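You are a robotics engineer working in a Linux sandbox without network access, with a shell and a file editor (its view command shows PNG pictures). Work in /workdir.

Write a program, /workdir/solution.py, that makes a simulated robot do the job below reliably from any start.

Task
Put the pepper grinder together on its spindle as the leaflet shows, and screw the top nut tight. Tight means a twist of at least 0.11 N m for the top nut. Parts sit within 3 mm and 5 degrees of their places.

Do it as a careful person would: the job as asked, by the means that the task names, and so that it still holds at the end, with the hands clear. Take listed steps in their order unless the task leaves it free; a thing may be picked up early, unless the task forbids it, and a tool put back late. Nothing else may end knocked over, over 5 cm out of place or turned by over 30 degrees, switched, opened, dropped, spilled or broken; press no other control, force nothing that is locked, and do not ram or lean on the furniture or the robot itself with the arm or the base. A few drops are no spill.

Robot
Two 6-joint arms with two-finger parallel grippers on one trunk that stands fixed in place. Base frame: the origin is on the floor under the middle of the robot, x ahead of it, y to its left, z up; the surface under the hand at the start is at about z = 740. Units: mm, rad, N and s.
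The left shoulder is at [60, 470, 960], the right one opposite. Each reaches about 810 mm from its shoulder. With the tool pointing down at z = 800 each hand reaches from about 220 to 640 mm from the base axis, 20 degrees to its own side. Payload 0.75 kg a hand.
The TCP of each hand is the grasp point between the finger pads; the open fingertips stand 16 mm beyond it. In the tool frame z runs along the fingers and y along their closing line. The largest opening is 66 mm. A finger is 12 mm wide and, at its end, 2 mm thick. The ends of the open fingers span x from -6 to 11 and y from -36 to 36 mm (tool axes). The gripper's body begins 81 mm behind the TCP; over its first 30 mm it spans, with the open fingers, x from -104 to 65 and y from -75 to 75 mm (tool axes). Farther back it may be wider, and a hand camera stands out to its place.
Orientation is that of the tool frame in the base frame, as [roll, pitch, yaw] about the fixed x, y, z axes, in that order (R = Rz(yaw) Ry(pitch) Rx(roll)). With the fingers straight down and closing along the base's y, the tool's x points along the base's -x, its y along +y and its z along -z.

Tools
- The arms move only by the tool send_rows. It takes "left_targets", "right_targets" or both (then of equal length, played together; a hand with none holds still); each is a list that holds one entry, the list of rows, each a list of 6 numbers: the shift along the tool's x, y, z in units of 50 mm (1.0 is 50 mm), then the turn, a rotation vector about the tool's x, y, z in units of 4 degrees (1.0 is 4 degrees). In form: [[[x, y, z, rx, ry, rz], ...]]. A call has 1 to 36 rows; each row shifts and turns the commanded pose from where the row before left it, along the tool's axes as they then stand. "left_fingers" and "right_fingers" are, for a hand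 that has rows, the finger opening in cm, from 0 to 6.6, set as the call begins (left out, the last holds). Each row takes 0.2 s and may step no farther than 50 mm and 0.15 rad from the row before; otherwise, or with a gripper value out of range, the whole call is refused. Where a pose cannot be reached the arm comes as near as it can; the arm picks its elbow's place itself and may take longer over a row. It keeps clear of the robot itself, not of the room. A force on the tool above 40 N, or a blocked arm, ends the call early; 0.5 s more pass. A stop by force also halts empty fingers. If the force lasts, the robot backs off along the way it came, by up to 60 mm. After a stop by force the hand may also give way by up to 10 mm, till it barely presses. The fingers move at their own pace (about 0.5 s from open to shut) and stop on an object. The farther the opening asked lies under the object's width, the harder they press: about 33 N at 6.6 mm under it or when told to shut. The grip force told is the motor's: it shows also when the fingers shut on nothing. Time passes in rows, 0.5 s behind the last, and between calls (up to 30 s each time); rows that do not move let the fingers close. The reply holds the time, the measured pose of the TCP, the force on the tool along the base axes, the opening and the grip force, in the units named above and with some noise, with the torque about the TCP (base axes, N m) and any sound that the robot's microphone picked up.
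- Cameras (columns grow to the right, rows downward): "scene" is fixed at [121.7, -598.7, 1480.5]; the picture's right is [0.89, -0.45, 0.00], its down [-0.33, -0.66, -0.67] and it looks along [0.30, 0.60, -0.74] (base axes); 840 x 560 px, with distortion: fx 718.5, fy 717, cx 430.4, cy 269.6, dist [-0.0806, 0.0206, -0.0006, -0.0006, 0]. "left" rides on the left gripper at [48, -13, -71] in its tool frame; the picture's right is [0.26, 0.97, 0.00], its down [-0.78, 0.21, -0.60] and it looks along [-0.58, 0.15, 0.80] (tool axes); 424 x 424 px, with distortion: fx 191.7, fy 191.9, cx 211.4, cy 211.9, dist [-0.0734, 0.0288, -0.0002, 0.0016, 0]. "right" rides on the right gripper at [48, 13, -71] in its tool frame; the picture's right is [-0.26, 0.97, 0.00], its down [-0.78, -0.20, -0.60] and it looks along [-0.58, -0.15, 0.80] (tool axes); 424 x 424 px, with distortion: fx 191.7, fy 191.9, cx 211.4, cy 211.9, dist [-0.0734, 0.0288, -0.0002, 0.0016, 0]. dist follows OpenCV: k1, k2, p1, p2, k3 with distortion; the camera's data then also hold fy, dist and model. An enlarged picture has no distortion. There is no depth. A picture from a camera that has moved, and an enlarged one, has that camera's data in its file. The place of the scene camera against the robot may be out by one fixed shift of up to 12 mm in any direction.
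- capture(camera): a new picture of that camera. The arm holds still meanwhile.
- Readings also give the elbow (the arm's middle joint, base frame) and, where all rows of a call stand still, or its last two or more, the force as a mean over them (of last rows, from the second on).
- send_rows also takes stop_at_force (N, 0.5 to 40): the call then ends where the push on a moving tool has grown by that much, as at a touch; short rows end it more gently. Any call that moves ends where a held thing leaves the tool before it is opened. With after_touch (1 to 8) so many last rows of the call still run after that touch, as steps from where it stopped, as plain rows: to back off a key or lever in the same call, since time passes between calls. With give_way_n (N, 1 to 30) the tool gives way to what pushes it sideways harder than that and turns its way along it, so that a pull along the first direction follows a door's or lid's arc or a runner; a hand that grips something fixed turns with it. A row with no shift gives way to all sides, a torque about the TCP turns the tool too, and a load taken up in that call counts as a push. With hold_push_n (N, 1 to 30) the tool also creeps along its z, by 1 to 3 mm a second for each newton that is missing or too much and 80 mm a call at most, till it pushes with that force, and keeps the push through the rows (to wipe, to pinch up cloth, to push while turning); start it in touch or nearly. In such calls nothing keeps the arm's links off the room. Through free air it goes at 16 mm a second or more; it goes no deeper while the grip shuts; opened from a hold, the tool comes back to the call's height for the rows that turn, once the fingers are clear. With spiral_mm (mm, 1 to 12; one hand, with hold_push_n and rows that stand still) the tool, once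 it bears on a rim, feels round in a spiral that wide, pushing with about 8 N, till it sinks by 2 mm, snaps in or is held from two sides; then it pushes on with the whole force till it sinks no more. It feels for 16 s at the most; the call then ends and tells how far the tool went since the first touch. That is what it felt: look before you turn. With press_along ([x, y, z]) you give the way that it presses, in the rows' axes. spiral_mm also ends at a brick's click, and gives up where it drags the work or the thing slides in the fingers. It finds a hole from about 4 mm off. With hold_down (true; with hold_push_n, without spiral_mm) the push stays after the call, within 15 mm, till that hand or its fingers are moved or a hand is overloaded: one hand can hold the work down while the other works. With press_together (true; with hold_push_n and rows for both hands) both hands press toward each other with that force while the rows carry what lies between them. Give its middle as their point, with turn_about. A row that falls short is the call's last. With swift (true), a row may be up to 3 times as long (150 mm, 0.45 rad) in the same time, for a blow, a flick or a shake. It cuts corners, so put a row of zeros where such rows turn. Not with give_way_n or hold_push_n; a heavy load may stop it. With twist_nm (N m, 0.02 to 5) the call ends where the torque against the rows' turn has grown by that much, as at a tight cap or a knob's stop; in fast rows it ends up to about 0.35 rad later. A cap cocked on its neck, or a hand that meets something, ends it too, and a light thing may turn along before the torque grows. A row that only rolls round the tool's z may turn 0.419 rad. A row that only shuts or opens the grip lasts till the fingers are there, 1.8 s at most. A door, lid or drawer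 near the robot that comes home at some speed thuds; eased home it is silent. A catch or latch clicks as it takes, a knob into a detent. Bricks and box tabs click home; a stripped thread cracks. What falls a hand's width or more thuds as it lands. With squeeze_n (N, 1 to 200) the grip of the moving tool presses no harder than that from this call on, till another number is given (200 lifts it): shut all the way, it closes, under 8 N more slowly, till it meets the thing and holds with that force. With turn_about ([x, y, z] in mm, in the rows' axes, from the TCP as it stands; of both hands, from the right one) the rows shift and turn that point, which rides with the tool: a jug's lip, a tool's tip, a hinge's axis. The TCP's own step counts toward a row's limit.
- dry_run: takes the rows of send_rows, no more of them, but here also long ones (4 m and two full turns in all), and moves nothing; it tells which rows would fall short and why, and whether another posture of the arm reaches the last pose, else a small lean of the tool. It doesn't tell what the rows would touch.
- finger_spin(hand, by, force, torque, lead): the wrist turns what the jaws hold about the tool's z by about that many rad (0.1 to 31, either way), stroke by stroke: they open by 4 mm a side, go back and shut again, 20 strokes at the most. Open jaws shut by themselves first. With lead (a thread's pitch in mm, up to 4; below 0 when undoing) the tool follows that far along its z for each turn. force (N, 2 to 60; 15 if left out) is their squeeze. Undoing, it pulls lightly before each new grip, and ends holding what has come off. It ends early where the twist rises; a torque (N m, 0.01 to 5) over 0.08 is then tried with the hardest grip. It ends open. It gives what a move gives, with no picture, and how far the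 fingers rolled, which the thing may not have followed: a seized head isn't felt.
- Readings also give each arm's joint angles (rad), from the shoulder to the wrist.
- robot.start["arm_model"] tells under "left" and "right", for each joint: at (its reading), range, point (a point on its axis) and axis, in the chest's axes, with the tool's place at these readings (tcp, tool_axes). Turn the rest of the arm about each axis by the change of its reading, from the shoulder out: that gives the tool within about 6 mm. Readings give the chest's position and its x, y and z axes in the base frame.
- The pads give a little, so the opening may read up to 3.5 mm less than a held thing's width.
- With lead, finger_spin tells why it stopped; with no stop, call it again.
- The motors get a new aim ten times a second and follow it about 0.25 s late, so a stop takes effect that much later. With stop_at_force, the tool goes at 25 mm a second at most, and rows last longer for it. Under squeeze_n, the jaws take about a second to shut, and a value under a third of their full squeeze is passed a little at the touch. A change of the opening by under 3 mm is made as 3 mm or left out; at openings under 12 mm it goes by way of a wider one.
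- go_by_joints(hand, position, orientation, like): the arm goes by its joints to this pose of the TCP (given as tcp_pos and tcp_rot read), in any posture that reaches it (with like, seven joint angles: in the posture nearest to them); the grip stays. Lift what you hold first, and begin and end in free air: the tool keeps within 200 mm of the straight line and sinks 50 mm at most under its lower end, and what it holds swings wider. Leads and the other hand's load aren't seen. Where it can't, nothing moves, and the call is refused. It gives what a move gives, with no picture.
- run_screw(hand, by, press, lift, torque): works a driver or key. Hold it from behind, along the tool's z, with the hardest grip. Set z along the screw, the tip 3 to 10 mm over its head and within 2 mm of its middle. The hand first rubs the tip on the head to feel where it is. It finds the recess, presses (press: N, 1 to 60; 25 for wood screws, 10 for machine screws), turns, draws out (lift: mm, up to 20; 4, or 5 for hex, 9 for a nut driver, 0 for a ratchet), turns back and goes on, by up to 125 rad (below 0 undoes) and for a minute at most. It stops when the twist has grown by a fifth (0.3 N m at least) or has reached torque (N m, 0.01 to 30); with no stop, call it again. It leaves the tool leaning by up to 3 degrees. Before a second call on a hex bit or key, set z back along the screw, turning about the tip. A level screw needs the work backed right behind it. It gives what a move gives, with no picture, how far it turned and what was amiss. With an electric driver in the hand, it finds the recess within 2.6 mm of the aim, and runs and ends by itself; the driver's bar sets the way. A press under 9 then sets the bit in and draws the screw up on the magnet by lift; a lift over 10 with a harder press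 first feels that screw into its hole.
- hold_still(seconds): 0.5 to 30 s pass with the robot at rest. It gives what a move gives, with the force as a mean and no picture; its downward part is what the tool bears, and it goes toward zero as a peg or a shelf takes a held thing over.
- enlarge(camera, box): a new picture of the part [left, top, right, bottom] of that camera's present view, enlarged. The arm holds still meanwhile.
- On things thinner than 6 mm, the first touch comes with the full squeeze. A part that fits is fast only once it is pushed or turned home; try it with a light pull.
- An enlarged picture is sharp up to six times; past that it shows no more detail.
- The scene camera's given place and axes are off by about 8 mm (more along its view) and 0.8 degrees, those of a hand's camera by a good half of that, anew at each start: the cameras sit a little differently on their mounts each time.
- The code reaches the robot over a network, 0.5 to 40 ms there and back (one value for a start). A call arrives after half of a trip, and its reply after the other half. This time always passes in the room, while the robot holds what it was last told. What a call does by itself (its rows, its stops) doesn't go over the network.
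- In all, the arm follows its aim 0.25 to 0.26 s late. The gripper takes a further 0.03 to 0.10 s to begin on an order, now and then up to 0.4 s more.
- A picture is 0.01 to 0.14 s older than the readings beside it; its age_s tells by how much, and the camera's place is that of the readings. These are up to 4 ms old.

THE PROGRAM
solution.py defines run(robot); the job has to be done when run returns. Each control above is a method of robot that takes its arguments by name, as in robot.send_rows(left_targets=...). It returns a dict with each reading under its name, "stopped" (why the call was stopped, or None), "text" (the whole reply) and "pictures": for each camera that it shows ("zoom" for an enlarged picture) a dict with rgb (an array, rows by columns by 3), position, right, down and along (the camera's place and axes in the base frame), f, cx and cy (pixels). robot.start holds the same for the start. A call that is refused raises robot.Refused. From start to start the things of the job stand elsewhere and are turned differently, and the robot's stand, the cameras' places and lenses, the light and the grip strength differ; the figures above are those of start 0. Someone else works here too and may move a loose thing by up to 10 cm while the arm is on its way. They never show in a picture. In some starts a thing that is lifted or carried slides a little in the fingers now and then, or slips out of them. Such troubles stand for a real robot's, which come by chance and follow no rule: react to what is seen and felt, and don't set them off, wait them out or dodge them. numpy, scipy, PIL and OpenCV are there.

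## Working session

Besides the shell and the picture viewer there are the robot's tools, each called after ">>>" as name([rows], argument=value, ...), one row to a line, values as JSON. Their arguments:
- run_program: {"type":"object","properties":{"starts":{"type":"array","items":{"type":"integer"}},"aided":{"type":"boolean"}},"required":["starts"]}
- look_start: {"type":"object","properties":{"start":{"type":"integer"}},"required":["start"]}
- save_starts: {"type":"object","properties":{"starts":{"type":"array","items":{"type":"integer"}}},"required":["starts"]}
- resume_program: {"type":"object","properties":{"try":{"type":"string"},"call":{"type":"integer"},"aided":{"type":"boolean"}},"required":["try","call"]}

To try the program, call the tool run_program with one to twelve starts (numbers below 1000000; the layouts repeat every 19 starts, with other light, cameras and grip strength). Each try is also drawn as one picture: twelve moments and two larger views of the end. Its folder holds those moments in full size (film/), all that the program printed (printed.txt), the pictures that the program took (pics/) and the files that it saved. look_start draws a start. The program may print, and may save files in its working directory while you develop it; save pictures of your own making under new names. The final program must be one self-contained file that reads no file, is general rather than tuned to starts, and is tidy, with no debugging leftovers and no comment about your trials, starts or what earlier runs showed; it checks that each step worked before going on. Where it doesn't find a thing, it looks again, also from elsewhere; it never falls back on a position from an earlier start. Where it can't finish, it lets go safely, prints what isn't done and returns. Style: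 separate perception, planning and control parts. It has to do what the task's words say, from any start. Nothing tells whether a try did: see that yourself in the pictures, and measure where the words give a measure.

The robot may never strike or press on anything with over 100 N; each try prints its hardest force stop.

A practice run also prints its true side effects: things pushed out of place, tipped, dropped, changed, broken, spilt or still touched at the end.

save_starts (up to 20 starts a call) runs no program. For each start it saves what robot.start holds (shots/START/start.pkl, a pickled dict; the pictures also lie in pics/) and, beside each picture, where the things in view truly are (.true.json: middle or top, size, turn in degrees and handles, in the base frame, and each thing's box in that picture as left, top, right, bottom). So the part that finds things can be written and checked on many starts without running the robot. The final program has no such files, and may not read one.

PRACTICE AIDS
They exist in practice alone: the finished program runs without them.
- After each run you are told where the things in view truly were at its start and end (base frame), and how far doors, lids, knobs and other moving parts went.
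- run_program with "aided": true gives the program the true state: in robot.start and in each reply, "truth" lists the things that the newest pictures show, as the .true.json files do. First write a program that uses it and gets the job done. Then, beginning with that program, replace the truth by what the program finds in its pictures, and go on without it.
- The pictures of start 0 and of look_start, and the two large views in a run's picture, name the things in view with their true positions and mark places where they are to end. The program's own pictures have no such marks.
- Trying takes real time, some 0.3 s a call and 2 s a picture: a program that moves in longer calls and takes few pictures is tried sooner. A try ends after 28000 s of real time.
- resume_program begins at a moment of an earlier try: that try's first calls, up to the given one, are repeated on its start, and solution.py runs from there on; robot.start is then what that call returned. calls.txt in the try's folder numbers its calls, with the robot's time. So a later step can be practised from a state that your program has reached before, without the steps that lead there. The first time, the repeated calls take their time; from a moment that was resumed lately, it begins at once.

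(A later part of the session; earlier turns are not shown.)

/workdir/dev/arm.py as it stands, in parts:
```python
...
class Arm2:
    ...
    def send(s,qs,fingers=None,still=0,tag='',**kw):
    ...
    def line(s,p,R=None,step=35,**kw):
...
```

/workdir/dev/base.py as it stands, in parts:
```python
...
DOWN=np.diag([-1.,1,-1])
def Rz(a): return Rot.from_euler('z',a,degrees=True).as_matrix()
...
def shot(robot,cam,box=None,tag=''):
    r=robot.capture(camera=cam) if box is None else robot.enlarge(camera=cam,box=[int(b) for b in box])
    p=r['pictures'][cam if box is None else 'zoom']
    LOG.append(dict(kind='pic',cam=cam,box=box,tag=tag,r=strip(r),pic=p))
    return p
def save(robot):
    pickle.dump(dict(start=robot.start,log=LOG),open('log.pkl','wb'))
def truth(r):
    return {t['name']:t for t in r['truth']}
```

```bash
cd /workdir; cat dev/pnp.py dev/e3.py dev/sheet.py; ls view runs/006_start3 runs/006_start3/pics | head -120; cat runs/006_start3/printed.txt | head -150
```

```text
import pickle,sys
sys.path.insert(0,'dev')
from vis import *; from sheet import sheet
np.set_printoptions(precision=2,suppress=True,linewidth=170)
def model(pic,T,pos,R,gap=1.5):
    P=[];Tn=[];W=[]
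    for n,c in T.items():
        o=(np.r_[c[:2],740]-pos)@R
        if o[2]<60 or np.abs(o[:2]/o[2]).max()>1.3: continue
        p,t,w=SOL[n].seen(o,R[2].copy(),gap*o[2]/190)
        P.append(p);Tn.append(t);W.append(w)
    return np.vstack(P),np.vstack(Tn),np.concatenate(W)
def free(pic,uv):
    return ((uv>4)&(uv<419)).all(-1)&~pic.fm[np.clip(uv[...,1],0,423).astype(int),np.clip(uv[...,0],0,423).astype(int)]
def solve(pic,T,pos,R,rng):
    P,Tn,W=model(pic,T,pos,R,4); uv=pic.project(P); t=unit(pic.project(P+Tn*.05)-uv)
    im=pic.img(1.5); gx=cv2.Sobel(im,cv2.CV_32F,1,0)/8; gy=cv2.Sobel(im,cv2.CV_32F,0,1)/8
    g=np.arange(-rng,rng+.1,.7); G=np.radians(np.stack(np.meshgrid(g,g,g[::2]),-1).reshape(-1,3))
    sc=[]
    for Gi in np.array_split(G,20):
        q=pic.project(np.einsum('kij,nj->kni',Rot.from_rotvec(Gi).as_matrix(),P)); ok=free(pic,q)
        q=np.clip(np.round(q),0,423).astype(int); X=gx[q[...,1],q[...,0]]; Y=gy[q[...,1],q[...,0]]
        a=np.linalg.norm(X*t[None,:,1:]-Y*t[None,:,:1],axis=2); b=np.linalg.norm(X*t[None,:,:1]+Y*t[None,:,1:],axis=2)
        sc.append(((a/(a+.05)-b/(b+.05))*ok*W).sum(1))
    R=R@Rot.from_rotvec(G[np.concatenate(sc).argmax()]).as_matrix().T
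    for reach,sg in ((8,[4,3]),(6,[3,2]),(4,[2,1]),(3,[1,.7]),(3,[.7])):
        P,Tn,W=model(pic,T,pos,R); uv,nn,d,g=profiles(pic,P,Tn,reach,0.6); ps,st=peaks(d,g)
        W=W*free(pic,uv); J=jac(pic,P,nn,np.zeros(3))
        x,H,sc=anneal(J,ps,st,W,np.diag([1e-2]*3+[100]*3),np.zeros(6),sg)
        R=R@Rot.from_rotvec(x[3:]).as_matrix().T; pos=pos-R@x[:3]
    return pos,R,sc,np.sqrt(np.diag(np.linalg.inv(H+np.eye(6)*1e-6)))
if __name__=='__main__':
  for s in sys.argv[1:]:
    D=pickle.load(open(f'runs/005_start{s}/log.pkl','rb')); res=[]; ims=[]
    T={NAMES[t['name']]:np.array(t['centre']) for t in D['start']['truth'] if t['name'] in NAMES}
    fm={c:cv2.dilate(cv2.morphologyEx((np.percentile([l['pic']['rgb'][...,0] for l in D['log'] if l['kind']=='pic' and l['cam']==c],30,axis=0)<75).astype(np.uint8),cv2.MORPH_OPEN,np.ones((3,3))),np.ones((7,7)))>0 for c in('left','right')}
    for l in D['log']:
        if l['kind']=='go': last=l; continue
        T.update({NAMES[t['name']]:np.array(t['centre']) for t in l['r']['truth'] if t['name'] in NAMES})
        pic=Pic(l['pic']); pic.fm=fm[l['cam']]
        pos,R,sc,sd=solve(pic,T,pic.pos,pic.R,8.4)
        q=np.array(last['r'][l['cam']+'_joint angles'])[[0,1,3,4,5,6]]
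        print(s,l['cam'],q,'dpos',pos-pic.pos,'drot',np.degrees(Rot.from_matrix(R@pic.R.T).as_rotvec()),'sc %.2f'%sc,'sd %.2f'%np.degrees(sd[3:]).max())
        res.append(dict(side=l['cam'],q=q,pos=pos,R=R,npos=pic.pos,nR=pic.R,sc=sc,sd=sd,r=last['r'],cmd=(last['p'],last['R'])))
        ims.append(draw(pic,model(pic,T,pos,R,4)[0],scale=1))
    pickle.dump((D['start']['arm_model'],res),open(f'dev/pnp{s}.pkl','wb'))
    sheet(ims[3:11]+ims[30:38],f'view/pnp{s}.png',4)
def run(robot):
    T=truth(robot.start)
    rng=np.random.default_rng(int(abs(robot.start['right_tcp_pos'][0])*10))
    wall=T['leaflet']['centre'][0]-100 if 'leaflet' in T else 480
    obs=[(np.array(t['centre'][:2]),t['size'][0]/2,t['foot_top_z'][1]) for n,t in T.items() if n!='leaflet']
    arms={s:Arm(robot,s) for s in ('left','right')}
    for s,a in arms.items(): a.go([250,(1 if s=='left' else -1)*420,1060],DOWN,step=45)
    for s,a in arms.items():
        sg=1 if s=='left' else -1
        K=Kin(robot.start['arm_model'][s]); H=hand_points(s)
        def clear(p,R):
            X=H@R.T+p
            c=min(X[:,2].min()-740, np.maximum(wall-X[:,0],X[:,2]-1005).min())
            for o,r,top in obs: c=min(c,np.maximum(np.linalg.norm(X[:,:2]-o,axis=1)-r,X[:,2]-top).min())
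            return c
        for y in (330,200,70):
            a.go([310,sg*y,1020],DOWN,step=45,still=2,quiet=True); shot(robot,s,tag='survey')
        n=0
        for it in range(3000):
            if n>=NP: break
            p=np.array([rng.uniform(250,520),sg*rng.uniform(-130,330),rng.uniform(820,1000)])
            az=np.degrees(np.arctan2(p[1]-sg*470,p[0]-60))
            R=Rz(az+rng.uniform(-70,70))@Ry(-rng.uniform(-5,30))@DOWN
            cam=p+R@[48,-sg*13,-71]
            seen=0
            for o,r,top in obs:
                d=R.T@(np.r_[o,750]-cam); d/=np.linalg.norm(d)
                if d[2]>0.72 and -0.5<d[0]/d[2]<0.15: seen+=1
            if seen<3: continue
            q=np.array(a.last[s+'_joint angles'])[[0,1,3,4,5,6]]
            ok=False
            for via in ([(p,R)],[(np.r_[a.p[:2],980],a.R),(np.r_[p[:2],980],R),(p,R)]):
                p0,R0=a.p,a.R; ok=True; qq=q
                for p1,R1 in via:
                    rv=Rot.from_matrix(R0.T@R1).as_rotvec()
                    for f in np.linspace(0.125,1,8):
                        pp=p0+(p1-p0)*f; RR=R0@Rot.from_rotvec(rv*f).as_matrix()
                        if clear(pp,RR)<30: ok=False;break
                        qq=K.ik(pp,RR,qq)
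                        if qq is None or qq[4]<0.35 or np.linalg.norm(pp-RR[:,2]*200-K.point[1])>590: ok=False;break
                    if not ok: break
                    p0,R0=p1,R1
                if ok: break
            if not ok: continue
            for p1,R1 in via: a.go(p1,R1,step=45,quiet=True,still=2 if p1 is p else 0)
            shot(robot,s,tag='cal'); n+=1
            if a.last['stopped']: print(a.last['stopped'])
        a.go(np.r_[a.p[:2],980],quiet=True); a.go([250,sg*420,1060],DOWN,step=45)
    save(robot)
import sys,glob
from PIL import Image, ImageDraw
def sheet(fs,out,c=3,size=None):
    ims=[Image.open(x).convert('RGB') if isinstance(x,str) else Image.fromarray(x) for x in fs]
    if size: ims=[i.resize((size,int(size*i.height/i.width)),Image.LANCZOS) for i in ims]
    w=max(i.width for i in ims);h=max(i.height for i in ims)
    W=Image.new('RGB',(w*c,h*((len(ims)+c-1)//c)))
    for i,m in enumerate(ims):
        if isinstance(fs[i],str): ImageDraw.Draw(m).text((3,3),fs[i].split('/')[-1],fill=(0,255,0))
        W.paste(m,((i%c)*w,(i//c)*h))
    W.save(out)
if __name__=='__main__':
    sheet(sys.argv[4:],sys.argv[1],int(sys.argv[2]),int(sys.argv[3]) or None)
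runs/006_start3:
calls.txt
film
film.png
log.pkl
pics
printed.txt
solution.py

runs/006_start3/pics:
000_left.json
000_left.png
000_right.json
000_right.png
000_scene.json
000_scene.png
006_right.json
006_right.png
015_right.json
015_right.png
017_right.json
017_right.png
020_right.json
020_right.png
022_right.json
022_right.png
028_right.json
028_right.png
037_right.json
037_right.png
043_right.json
043_right.png
044_zoom.json
044_zoom.png
046_right.json
046_right.png
047_zoom.json
047_zoom.png
050_right.json
050_right.png
051_zoom.json
051_zoom.png
055_right.json
055_right.png
056_zoom.json
056_zoom.png
066_right.json
066_right.png
067_zoom.json
067_zoom.png
070_right.json
070_right.png
072_right.json
072_right.png
074_right.json
074_right.png
076_right.json
076_right.png
079_right.json
079_right.png
081_right.json
081_right.png
083_right.json
083_right.png
085_right.json
085_right.png
088_right.json
088_right.png
090_right.json
090_right.png
092_right.json
092_right.png
094_right.json
094_right.png

view:
a.png
b.png
pnp0.png
pnp15.png
pnp3.png
pnp6.png
scenes0.png
scenes1.png
scenes2.png
   settle 0 [-1.31  0.88  1.08] [0.07 0.08 0.37] e [ 4.69  6.36 -8.67 -1.17  6.48 -7.3 ]
   settle 1 [-0.14 -0.71 -0.36] [-0.06 -0.13 -0.27] e [ 2.54  3.98 -2.59  6.12  1.5  -0.46]
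   settle 2 [-0.35  0.03 -0.45] [ 0.37 -0.26  0.13] e [ 2.36 -1.27  7.06 -1.22 -6.1   1.64]
   settle 0 [ 0.13 -0.19  1.4 ] [ 0.11 -0.29  0.07] e [ 2.69  2.41 11.44  2.77 -7.75 -1.81]
   settle 1 [-0.68  0.4   1.72] [ 0.31 -0.02 -0.03] e [  2.41 -18.78  10.98   2.67  -5.98  -1.81]
   settle 2 [1.94 0.27 1.76] [ 0.39 -0.66 -0.  ] e [  1.3  -21.03  10.9    2.09  -7.17  -1.81]
   settle 3 [1.9  0.51 1.68] [ 0.46 -0.65 -0.01] e [  1.32 -23.05  11.06  -3.72 -10.63   3.8 ]
   settle 4 [-0.16  0.36  1.99] [ 0.4  -0.02  0.11] e [  1.22 -24.66   9.42   0.58  -3.31  -0.2 ]
   settle 5 [0.42 0.55 1.84] [ 0.46 -0.17 -0.11] e [  1.11 -26.8    9.51   4.36  -6.33   0.03]
   settle 6 [0.44 0.21 0.93] [ 0.36 -0.07 -0.13] e [  0.68 -26.97   8.94   4.18  -5.43   5.14]
time_s: 14.3
left_tcp_pos: [246.4, 428.3, 1051.4]
left_tcp_rot: [3.115, -0.005, 3.14]
left_contact_force: [4.0, -1.2, 1.3]
left_mean force: [4.23, -1.52, 1.35]
left_torque: [-0.05, -0.12, 0.0]
left_opening: 65.9
left_finger_force: 0.0
left_joint angles: [0.246, -0.552, 0.0, 2.108, -0.024, 1.599, 0.244]
left_elbow: [-42.9, 496.1, 1246.9]
right_tcp_pos: [451.7, -109.7, 866.6]
right_tcp_rot: [-3.072, 0.0, -2.561]
right_contact_force: [14.2, 13.4, -0.1]
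right_mean force: [14.9, 14.28, -0.57]
right_torque: [-0.2, 0.23, 0.01]
right_opening: 5.0
right_finger_force: 32.7
right_joint angles: [0.77, 0.733, 0.0, 1.1, -0.072, 1.325, 0.204]
right_elbow: [236.0, -300.0, 1143.1]
right joints allow a turn about the tool's z of: [2.793, -3.142]
chest position: [-0.1, 0.2, 960.1]
chest axes: [[1.0, 0.0, 0.0], [0.0, 1.0, 0.0], [0.0, 0.0, 1.0]]
   truth pepper grinder foot ([451.0, -108.0, 824.0], 0, 143.0)
time_s: 15.7
left_tcp_pos: [246.3, 428.4, 1051.3]
left_tcp_rot: [3.115, -0.007, 3.14]
left_contact_force: [4.2, -1.2, 1.5]
left_torque: [-0.08, -0.1, 0.04]
left_opening: 65.9
left_finger_force: 0.0
left_joint angles: [0.246, -0.552, 0.0, 2.108, -0.024, 1.599, 0.244]
left_elbow: [-42.9, 496.1, 1246.9]
right_tcp_pos: [452.7, -108.6, 912.4]
right_tcp_rot: [-3.07, -0.006, -2.569]
right_contact_force: [3.3, 3.2, -9.4]
right_torque: [0.1, -0.31, 0.01]
right_opening: 5.0
right_finger_force: 33.0
right_joint angles: [0.77, 0.705, 0.0, 0.993, -0.07, 1.463, 0.204]
right_elbow: [231.9, -302.9, 1149.9]
right joints allow a turn about the tool's z of: [2.793, -3.142]
chest position: [-0.1, 0.2, 960.1]
chest axes: [[1.0, 0.0, 0.0], [0.0, 1.0, 0.0], [0.0, 0.0, 1.0]]
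   truth pepper grinder foot ([452.0, -107.0, 870.0], 0, 143.0)
   truth pepper grinder foot ([441.0, -199.0, 874.0], 1, 142.0)
[ 440.37 -198.88  869.07]
   truth pepper grinder foot ([442.0, -200.0, 823.0], 0, 142.0)
   settle 0 [-0.47 -1.82 -0.5 ] [-0.32  0.11  0.08] e [-3.99  8.11  8.21 -1.31 -2.57  0.31]
   settle 1 [-0.72 -1.33 -0.35] [-0.31  0.09  0.04] e [-2.46  7.72  8.13 -8.8   3.49 11.26]
   settle 2 [-0.3  -1.04 -0.13] [-0.27  0.05  0.04] e [-2.49  7.95  6.71 -8.35  6.33 10.21]
   settle 3 [-0.05  0.54  0.6 ] [0.06 0.06 0.12] e [-2.01  7.27  4.27 -4.18  6.63  5.95]
   settle 4 [ 0.36 -1.12 -3.77] [-0.53  0.15 -0.07] e [ -2.2  -15.07   4.2   -3.85   0.83   6.  ]
   settle 5 [-0.14  0.2   0.4 ] [-0.13  0.04  0.02] e [-0.88  6.81  4.32 -6.49 -4.15  9.24]
   settle 0 [-1.26 -0.95 -0.94] [0.11 0.43 0.14] e [-1.14  8.95  8.3   4.89 -3.48 -6.73]
   settle 1 [ 1.72 -0.13  0.05] [ 0.28 -0.41 -0.  ] e [-0.71  7.49  7.55 -5.98 -0.42 12.13]
   settle 2 [-0.68 -0.21  0.46] [0.28 0.25 0.23] e [-0.68  5.98  8.16 -3.01 -1.13  1.91]
   settle 3 [-0.    0.36  0.51] [0.39 0.1  0.29] e [-0.5   6.3   7.17  3.9   2.62 -1.9 ]
19.8 33.0
   truth cone burr ([337.0, -278.0, 749.0], 0, -127.0)
   truth cone burr ([337.0, -278.0, 954.0], 1, -127.0)
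[ 336.   -276.32  961.95]
   settle 0 [0.09 0.54 0.66] [-0.15  0.    0.2 ] e [  4.19   9.32 -10.29  -6.25   7.27   4.12]
   settle 1 [ 1.49 -0.36  1.77] [ 0.11 -0.49 -0.06] e [ 1.45  3.96 -1.8   3.02 -1.76  0.66]
   settle 2 [ 0.1   0.31 -0.32] [ 0.18  0.13 -0.04] e [  1.27 -22.48  -2.11  -2.54  -3.35   5.57]
   truth cone burr ([442.0, -202.0, 942.0], 0, -126.0)
in hand [ 0.1  -1.69 -8.32]
   settle 0 [-0.06 -1.34 -0.06] [-0.01  0.01  0.29] e [ 0.27  4.92 10.24  2.82 -4.39 -1.73]
   settle 1 [0.38 0.26 1.57] [ 0.44 -0.15  0.11] e [ 0.43  3.03  7.65 -3.19  3.69 -0.32]
   settle 2 [0.83 0.63 1.22] [ 0.49 -0.21  0.11] e [  0.5  -24.9    6.64  -3.16  -6.54  -1.6 ]
   settle 3 [-0.63 -0.23 -1.46] [ 0.14  0.45 -0.06] e [  0.08 -21.22   6.98  -1.32  -2.9   -0.86]
   settle 4 [ 1.07 -0.14  0.03] [ 0.25 -0.17  0.02] e [ 0.16  7.23  7.1  -0.63 -0.97 -0.86]
   settle 5 [0.93 0.23 1.66] [ 0.46 -0.27 -0.01] e [ 0.15  3.66  7.23 -4.53 -7.92 -0.86]
   settle 6 [0.22 0.74 1.73] [ 0.63 -0.04  0.02] e [ -0.1  -25.96   6.96  -0.47  -8.41  -2.86]
   settle 7 [0.3  0.29 0.75] [ 0.38 -0.05  0.11] e [  0.55 -26.35   7.24   0.03  -9.78  -2.06]
   truth cone burr ([442.0, -201.0, 918.0], 0, -127.0)
4 [ 0.75  1.26 -2.24] [-4.6, -1.7, 4.8]
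   truth cone burr ([443.0, -199.0, 916.0], 0, -127.0)
    foot [442.0, -200.0, 823.0] 0
8 [ 2.84  2.1  -1.96] [3.8, 3.4, 13.7]
   truth cone burr ([445.0, -198.0, 916.0], 1, -127.0)
    foot [443.0, -200.0, 824.0] 1
12 [ 3.81  3.09 -1.89] [2.5, 2.4, 17.1]
   truth cone burr ([446.0, -197.0, 917.0], 2, -127.0)
    foot [443.0, -199.0, 824.0] 1
20 [ 5.01  4.22 -4.19] [-2.7, -1.1, 19.3]
   truth cone burr ([448.0, -196.0, 916.0], 8, -127.0)
    foot [443.0, -199.0, 824.0] 1
30 [  6.36   3.62 -10.67] [-0.2, 0.9, 22.3]
   truth cone burr ([451.0, -195.0, 914.0], 27, -125.0)
    foot [444.0, -199.0, 824.0] 1
45 [  1.56   0.08 -45.31] [0.7, 0.0, 3.8]
   truth cone burr ([452.0, -196.0, 882.0], 73, -89.0)
    foot [440.0, -201.0, 824.0] 1
60 [  1.82   0.24 -59.57] [2.2, 1.2, 4.0]
   truth cone burr ([452.0, -196.0, 868.0], 73, -89.0)
    foot [440.0, -201.0, 824.0] 1
70 [  1.99   0.41 -69.18] [2.0, 1.9, 4.1]
   truth cone burr ([452.0, -195.0, 858.0], 73, -89.0)
    foot [440.0, -201.0, 824.0] 2
76 [  1.26   0.81 -75.58] [1.3, 0.7, 3.8]
   truth cone burr ([452.0, -195.0, 852.0], 73, -89.0)
    foot [440.0, -201.0, 824.0] 2
82 [  1.84   1.19 -81.96] [1.5, 1.2, 4.1]
   truth cone burr ([452.0, -195.0, 845.0], 73, -89.0)
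    foot [440.0, -201.0, 824.0] 2
time_s: 62.8
left_tcp_pos: [245.3, 428.7, 1051.3]
left_tcp_rot: [3.114, -0.005, -3.141]
left_contact_force: [0.9, -1.2, -0.1]
left_mean force: [0.79, -0.38, -0.01]
left_torque: [0.0, 0.0, 0.0]
left_opening: 65.9
left_finger_force: 0.1
left_joint angles: [0.246, -0.555, 0.0, 2.11, -0.024, 1.599, 0.243]
left_elbow: [-43.9, 495.8, 1246.4]
right_tcp_pos: [445.1, -199.9, 842.6]
right_tcp_rot: [-3.083, -0.002, -2.543]
right_contact_force: [-0.2, -0.1, 3.7]
right_mean force: [-0.27, 0.28, 3.66]
right_torque: [-0.11, -0.01, 0.07]
right_opening: 45.0
right_finger_force: 0.1
right_joint angles: [0.637, 0.548, 0.0, 1.518, -0.068, 1.079, 0.07]
right_elbow: [227.1, -347.1, 1184.9]
right joints allow a turn about the tool's z of: [2.967, -3.142]
chest position: [-0.1, 0.2, 960.1]
chest axes: [[1.0, 0.0, 0.0], [0.0, 1.0, 0.0], [0.0, 0.0, 1.0]]
   truth cone burr ([567.0, -159.0, 750.0], 90, 2.0)
   truth cone burr ([567.0, -159.0, 750.0], 90, 2.0)
```

View /workdir/start0/pics/000_scene.png

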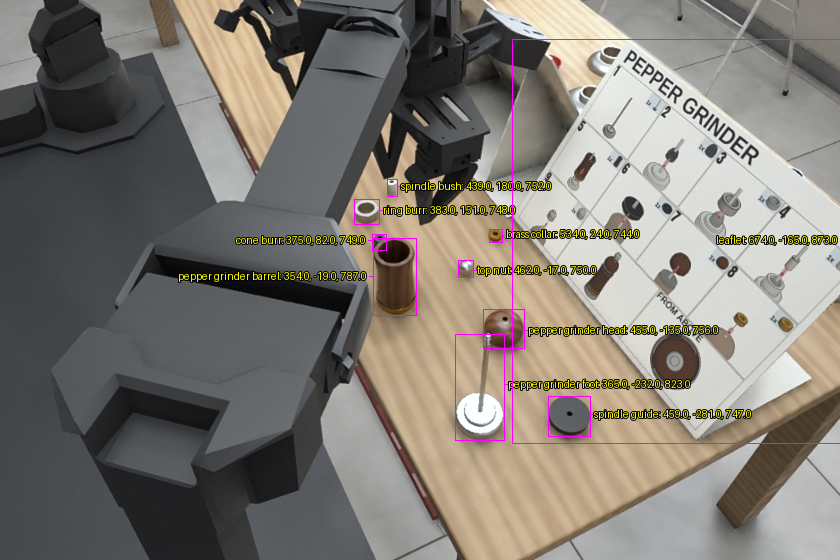

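```bash
cd /workdir; P=runs/006_start3/pics; python3 dev/sheet.py view/a.png 4 424 $P/006_right.png $P/015_right.png $P/037_right.png $P/043_right.png $P/044_zoom.png $P/046_right.png $P/047_zoom.png $P/055_right.png $P/056_zoom.png $P/066_right.png $P/067_zoom.png $P/070_right.png
```

```text
(no output)
```

View /workdir/view/a.png

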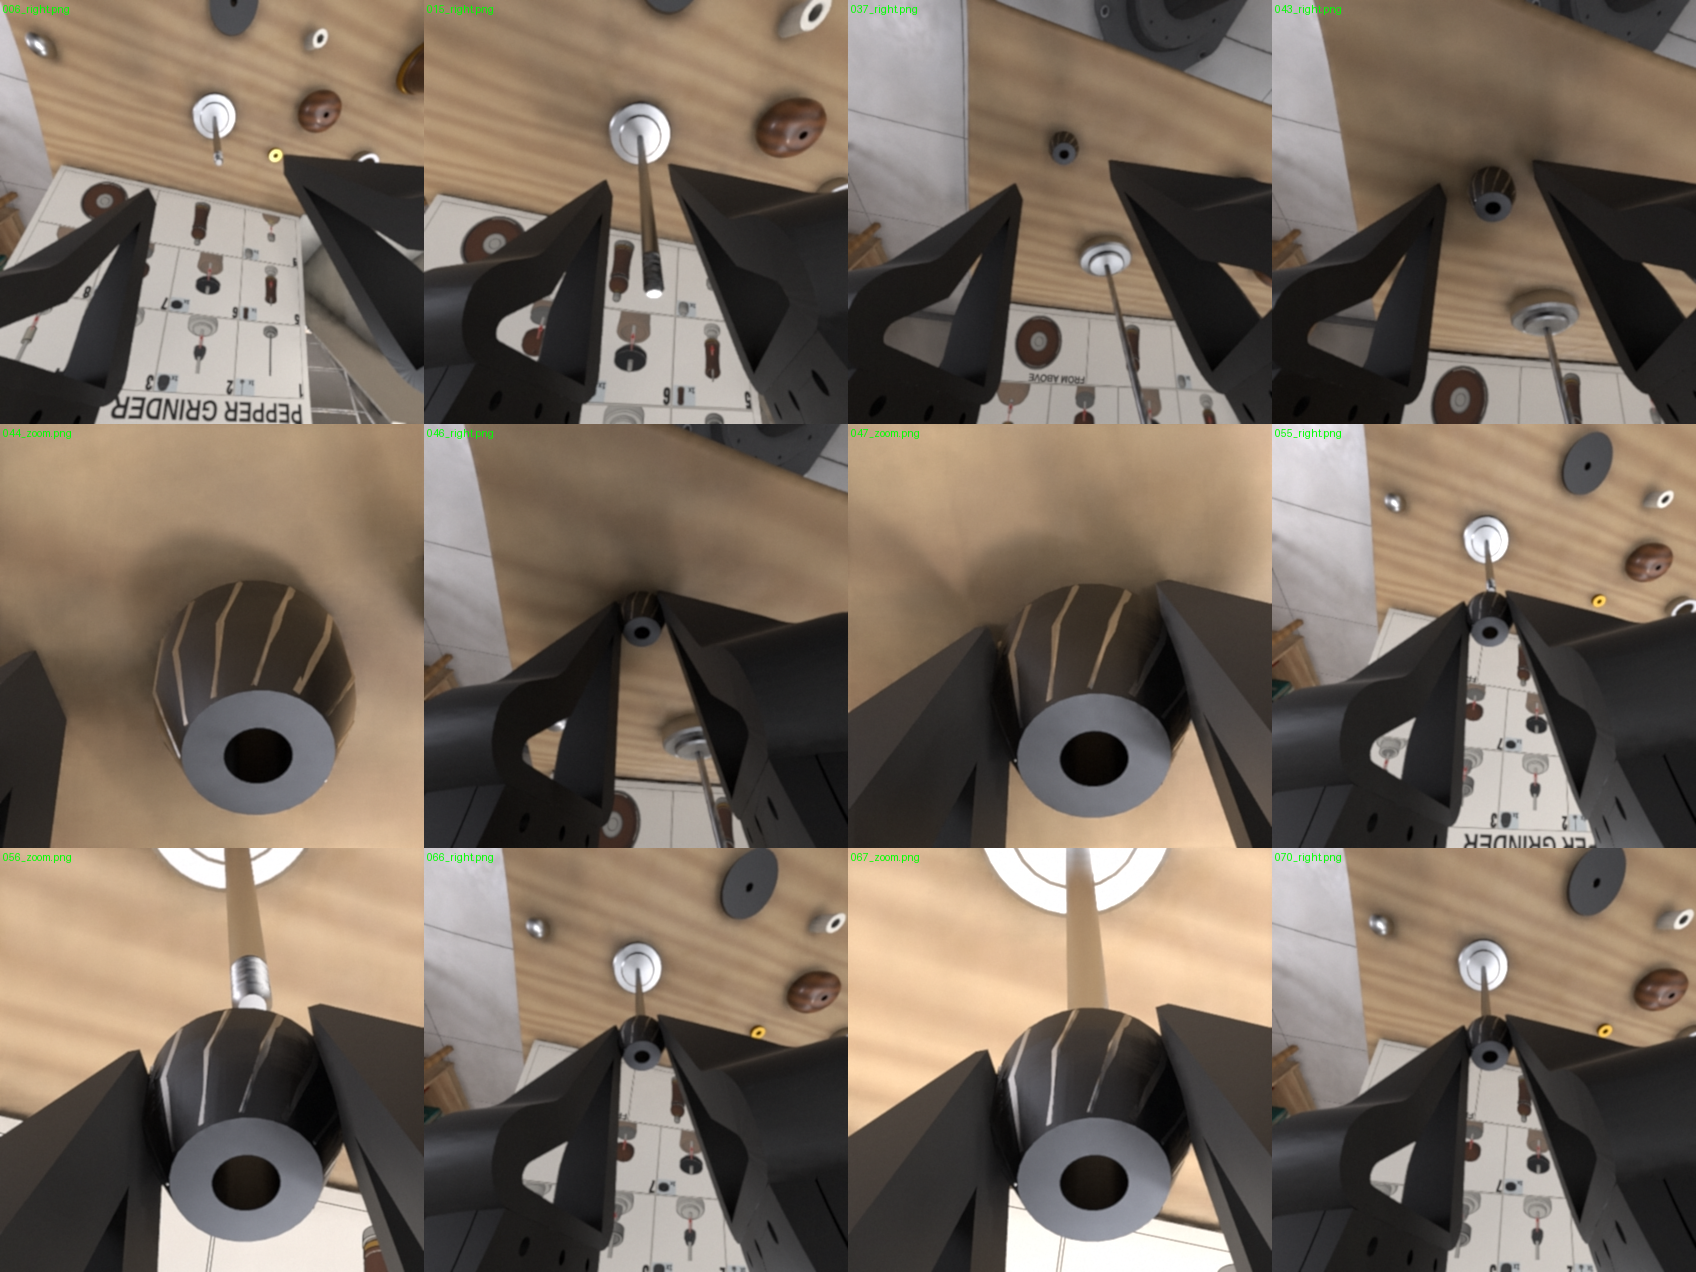

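```bash
cd /workdir; cat > dev/e5.py <<'EOF'
def run(robot):
    T=truth(robot.start)
    a=Arm2(robot,'right'); b=Arm2(robot,'left')
    b.line([250,420,1050],DOWN)
    f=np.array(T['pepper grinder head']['centre'][:2])
    R=Rz(30)@DOWN
    a.line(np.r_[f,1000],R); a.line(np.r_[f,950],R,step=10)
    for op in (66,50,35,20,0):
        a.send([],fingers=op,still=4); shot(robot,'right',tag='finger'); shot(robot,'right',[120,120,320,320],tag='finger')
    a.send([],fingers=66,still=4)
    for j,st,seq in ((0,1,(12,-20,10)),(1,1.5,(8,-26,24)),(2,1.5,(14,-22,14)),(3,1.5,(12,-20,10)),(4,1.5,(12,-20,10))):
        shot(robot,'right',[160,60,260,160],tag='j%d'%j)
        for n in seq:
            for i in range(abs(n)):
                q=a.aim.copy(); q[j]+=np.sign(n)*st/1000
                a.send([q],tag='j%d'%j); shot(robot,'right',[160,60,260,160],tag='j%d'%j)
    save(robot)
EOF
cat dev/base.py dev/kin.py dev/arm.py dev/e5.py > solution.py
```

```text
(no output)
```

>>> run_program(starts=[3], aided=true)

```text
start 3: the program crashed; ended at 3 s after 1 calls; force stops 0; side effects: none; picture: runs/007_start3/film.png
truly, at the start (base frame, mm): pepper grinder foot middle [451.0, -107.0, 823.0], turned 143.0 degrees; cone burr middle [337.0, -277.0, 749.0], turned -127.0 degrees; ring burr middle [452.0, 137.0, 748.0], turned -158.0 degrees; spindle bush middle [345.0, -21.0, 752.0], turned -116.0 degrees; pepper grinder barrel middle [332.0, 124.0, 787.0], turned -81.0 degrees; spindle guide middle [342.0, -117.0, 747.0], turned 50.0 degrees; pepper grinder head middle [408.0, 24.0, 756.0], turned 157.0 degrees; brass collar middle [479.0, -4.0, 744.0], turned 5.0 degrees; top nut middle [428.0, -315.0, 750.0], turned -94.0 degrees; leaflet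 middle [674.0, -115.0, 873.0], turned -90.0 degrees; leaflet middle [666.0, 310.0, 873.0], turned 90.0 degrees
truly, at the end (base frame, mm): pepper grinder foot middle [451.0, -107.0, 823.0], turned 143.0 degrees; cone burr middle [337.0, -277.0, 749.0], turned -127.0 degrees; ring burr middle [452.0, 137.0, 748.0], turned -158.0 degrees; spindle bush middle [345.0, -21.0, 752.0], turned -116.0 degrees; pepper grinder barrel middle [332.0, 124.0, 787.0], turned -81.0 degrees; spindle guide middle [342.0, -117.0, 747.0], turned 50.0 degrees; pepper grinder head middle [408.0, 24.0, 756.0], turned 157.0 degrees; brass collar middle [479.0, -4.0, 744.0], turned 5.0 degrees; top nut middle [428.0, -315.0, 750.0], turned -94.0 degrees; leaflet middle [674.0, -115.0, 873.0], turned -90.0 degrees
Traceback (most recent call last):
  File "solution.py", line 149, in run
    a.line(np.r_[f,1000],R); a.line(np.r_[f,950],R,step=10)
    ~~~~~~^^^^^^^^^^^^^^^^^
  File "solution.py", line 121, in line
    if qn is None: raise RuntimeError('ik')
                   ^^^^^^^^^^^^^^^^^^^^^^^^
RuntimeError: ik
```

```bash
cd /workdir; sed -i "s/T\['pepper grinder head'\]/T['spindle guide']/" dev/e5.py; cat dev/base.py dev/kin.py dev/arm.py dev/e5.py > solution.py
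```

```text
(no output)
```

>>> run_program(starts=[3], aided=true)

```text
start 3: the program ran to its end; ended at 197 s after 492 calls; force stops 0; side effects: none; picture: runs/008_start3/film.png
truly, at the start (base frame, mm): pepper grinder foot middle [451.0, -107.0, 823.0], turned 143.0 degrees; cone burr middle [337.0, -277.0, 749.0], turned -127.0 degrees; ring burr middle [452.0, 137.0, 748.0], turned -158.0 degrees; spindle bush middle [345.0, -21.0, 752.0], turned -116.0 degrees; pepper grinder barrel middle [332.0, 124.0, 787.0], turned -81.0 degrees; spindle guide middle [342.0, -117.0, 747.0], turned 50.0 degrees; pepper grinder head middle [408.0, 24.0, 756.0], turned 157.0 degrees; brass collar middle [479.0, -4.0, 744.0], turned 5.0 degrees; top nut middle [428.0, -315.0, 750.0], turned -94.0 degrees; leaflet middle [674.0, -115.0, 873.0], turned -90.0 degrees; leaflet middle [666.0, 310.0, 873.0], turned 90.0 degrees
truly, at the end (base frame, mm): pepper grinder foot middle [451.0, -107.0, 823.0], turned 143.0 degrees; cone burr middle [337.0, -277.0, 749.0], turned -127.0 degrees; ring burr middle [452.0, 137.0, 748.0], turned -158.0 degrees; spindle bush middle [345.0, -21.0, 752.0], turned -116.0 degrees; pepper grinder barrel middle [332.0, 124.0, 787.0], turned -81.0 degrees; spindle guide middle [342.0, -117.0, 747.0], turned 50.0 degrees; pepper grinder head middle [408.0, 24.0, 756.0], turned 157.0 degrees; brass collar middle [479.0, -4.0, 744.0], turned 5.0 degrees; top nut middle [428.0, -315.0, 750.0], turned -94.0 degrees; leaflet middle [674.0, -115.0, 873.0], turned -90.0 degrees
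```

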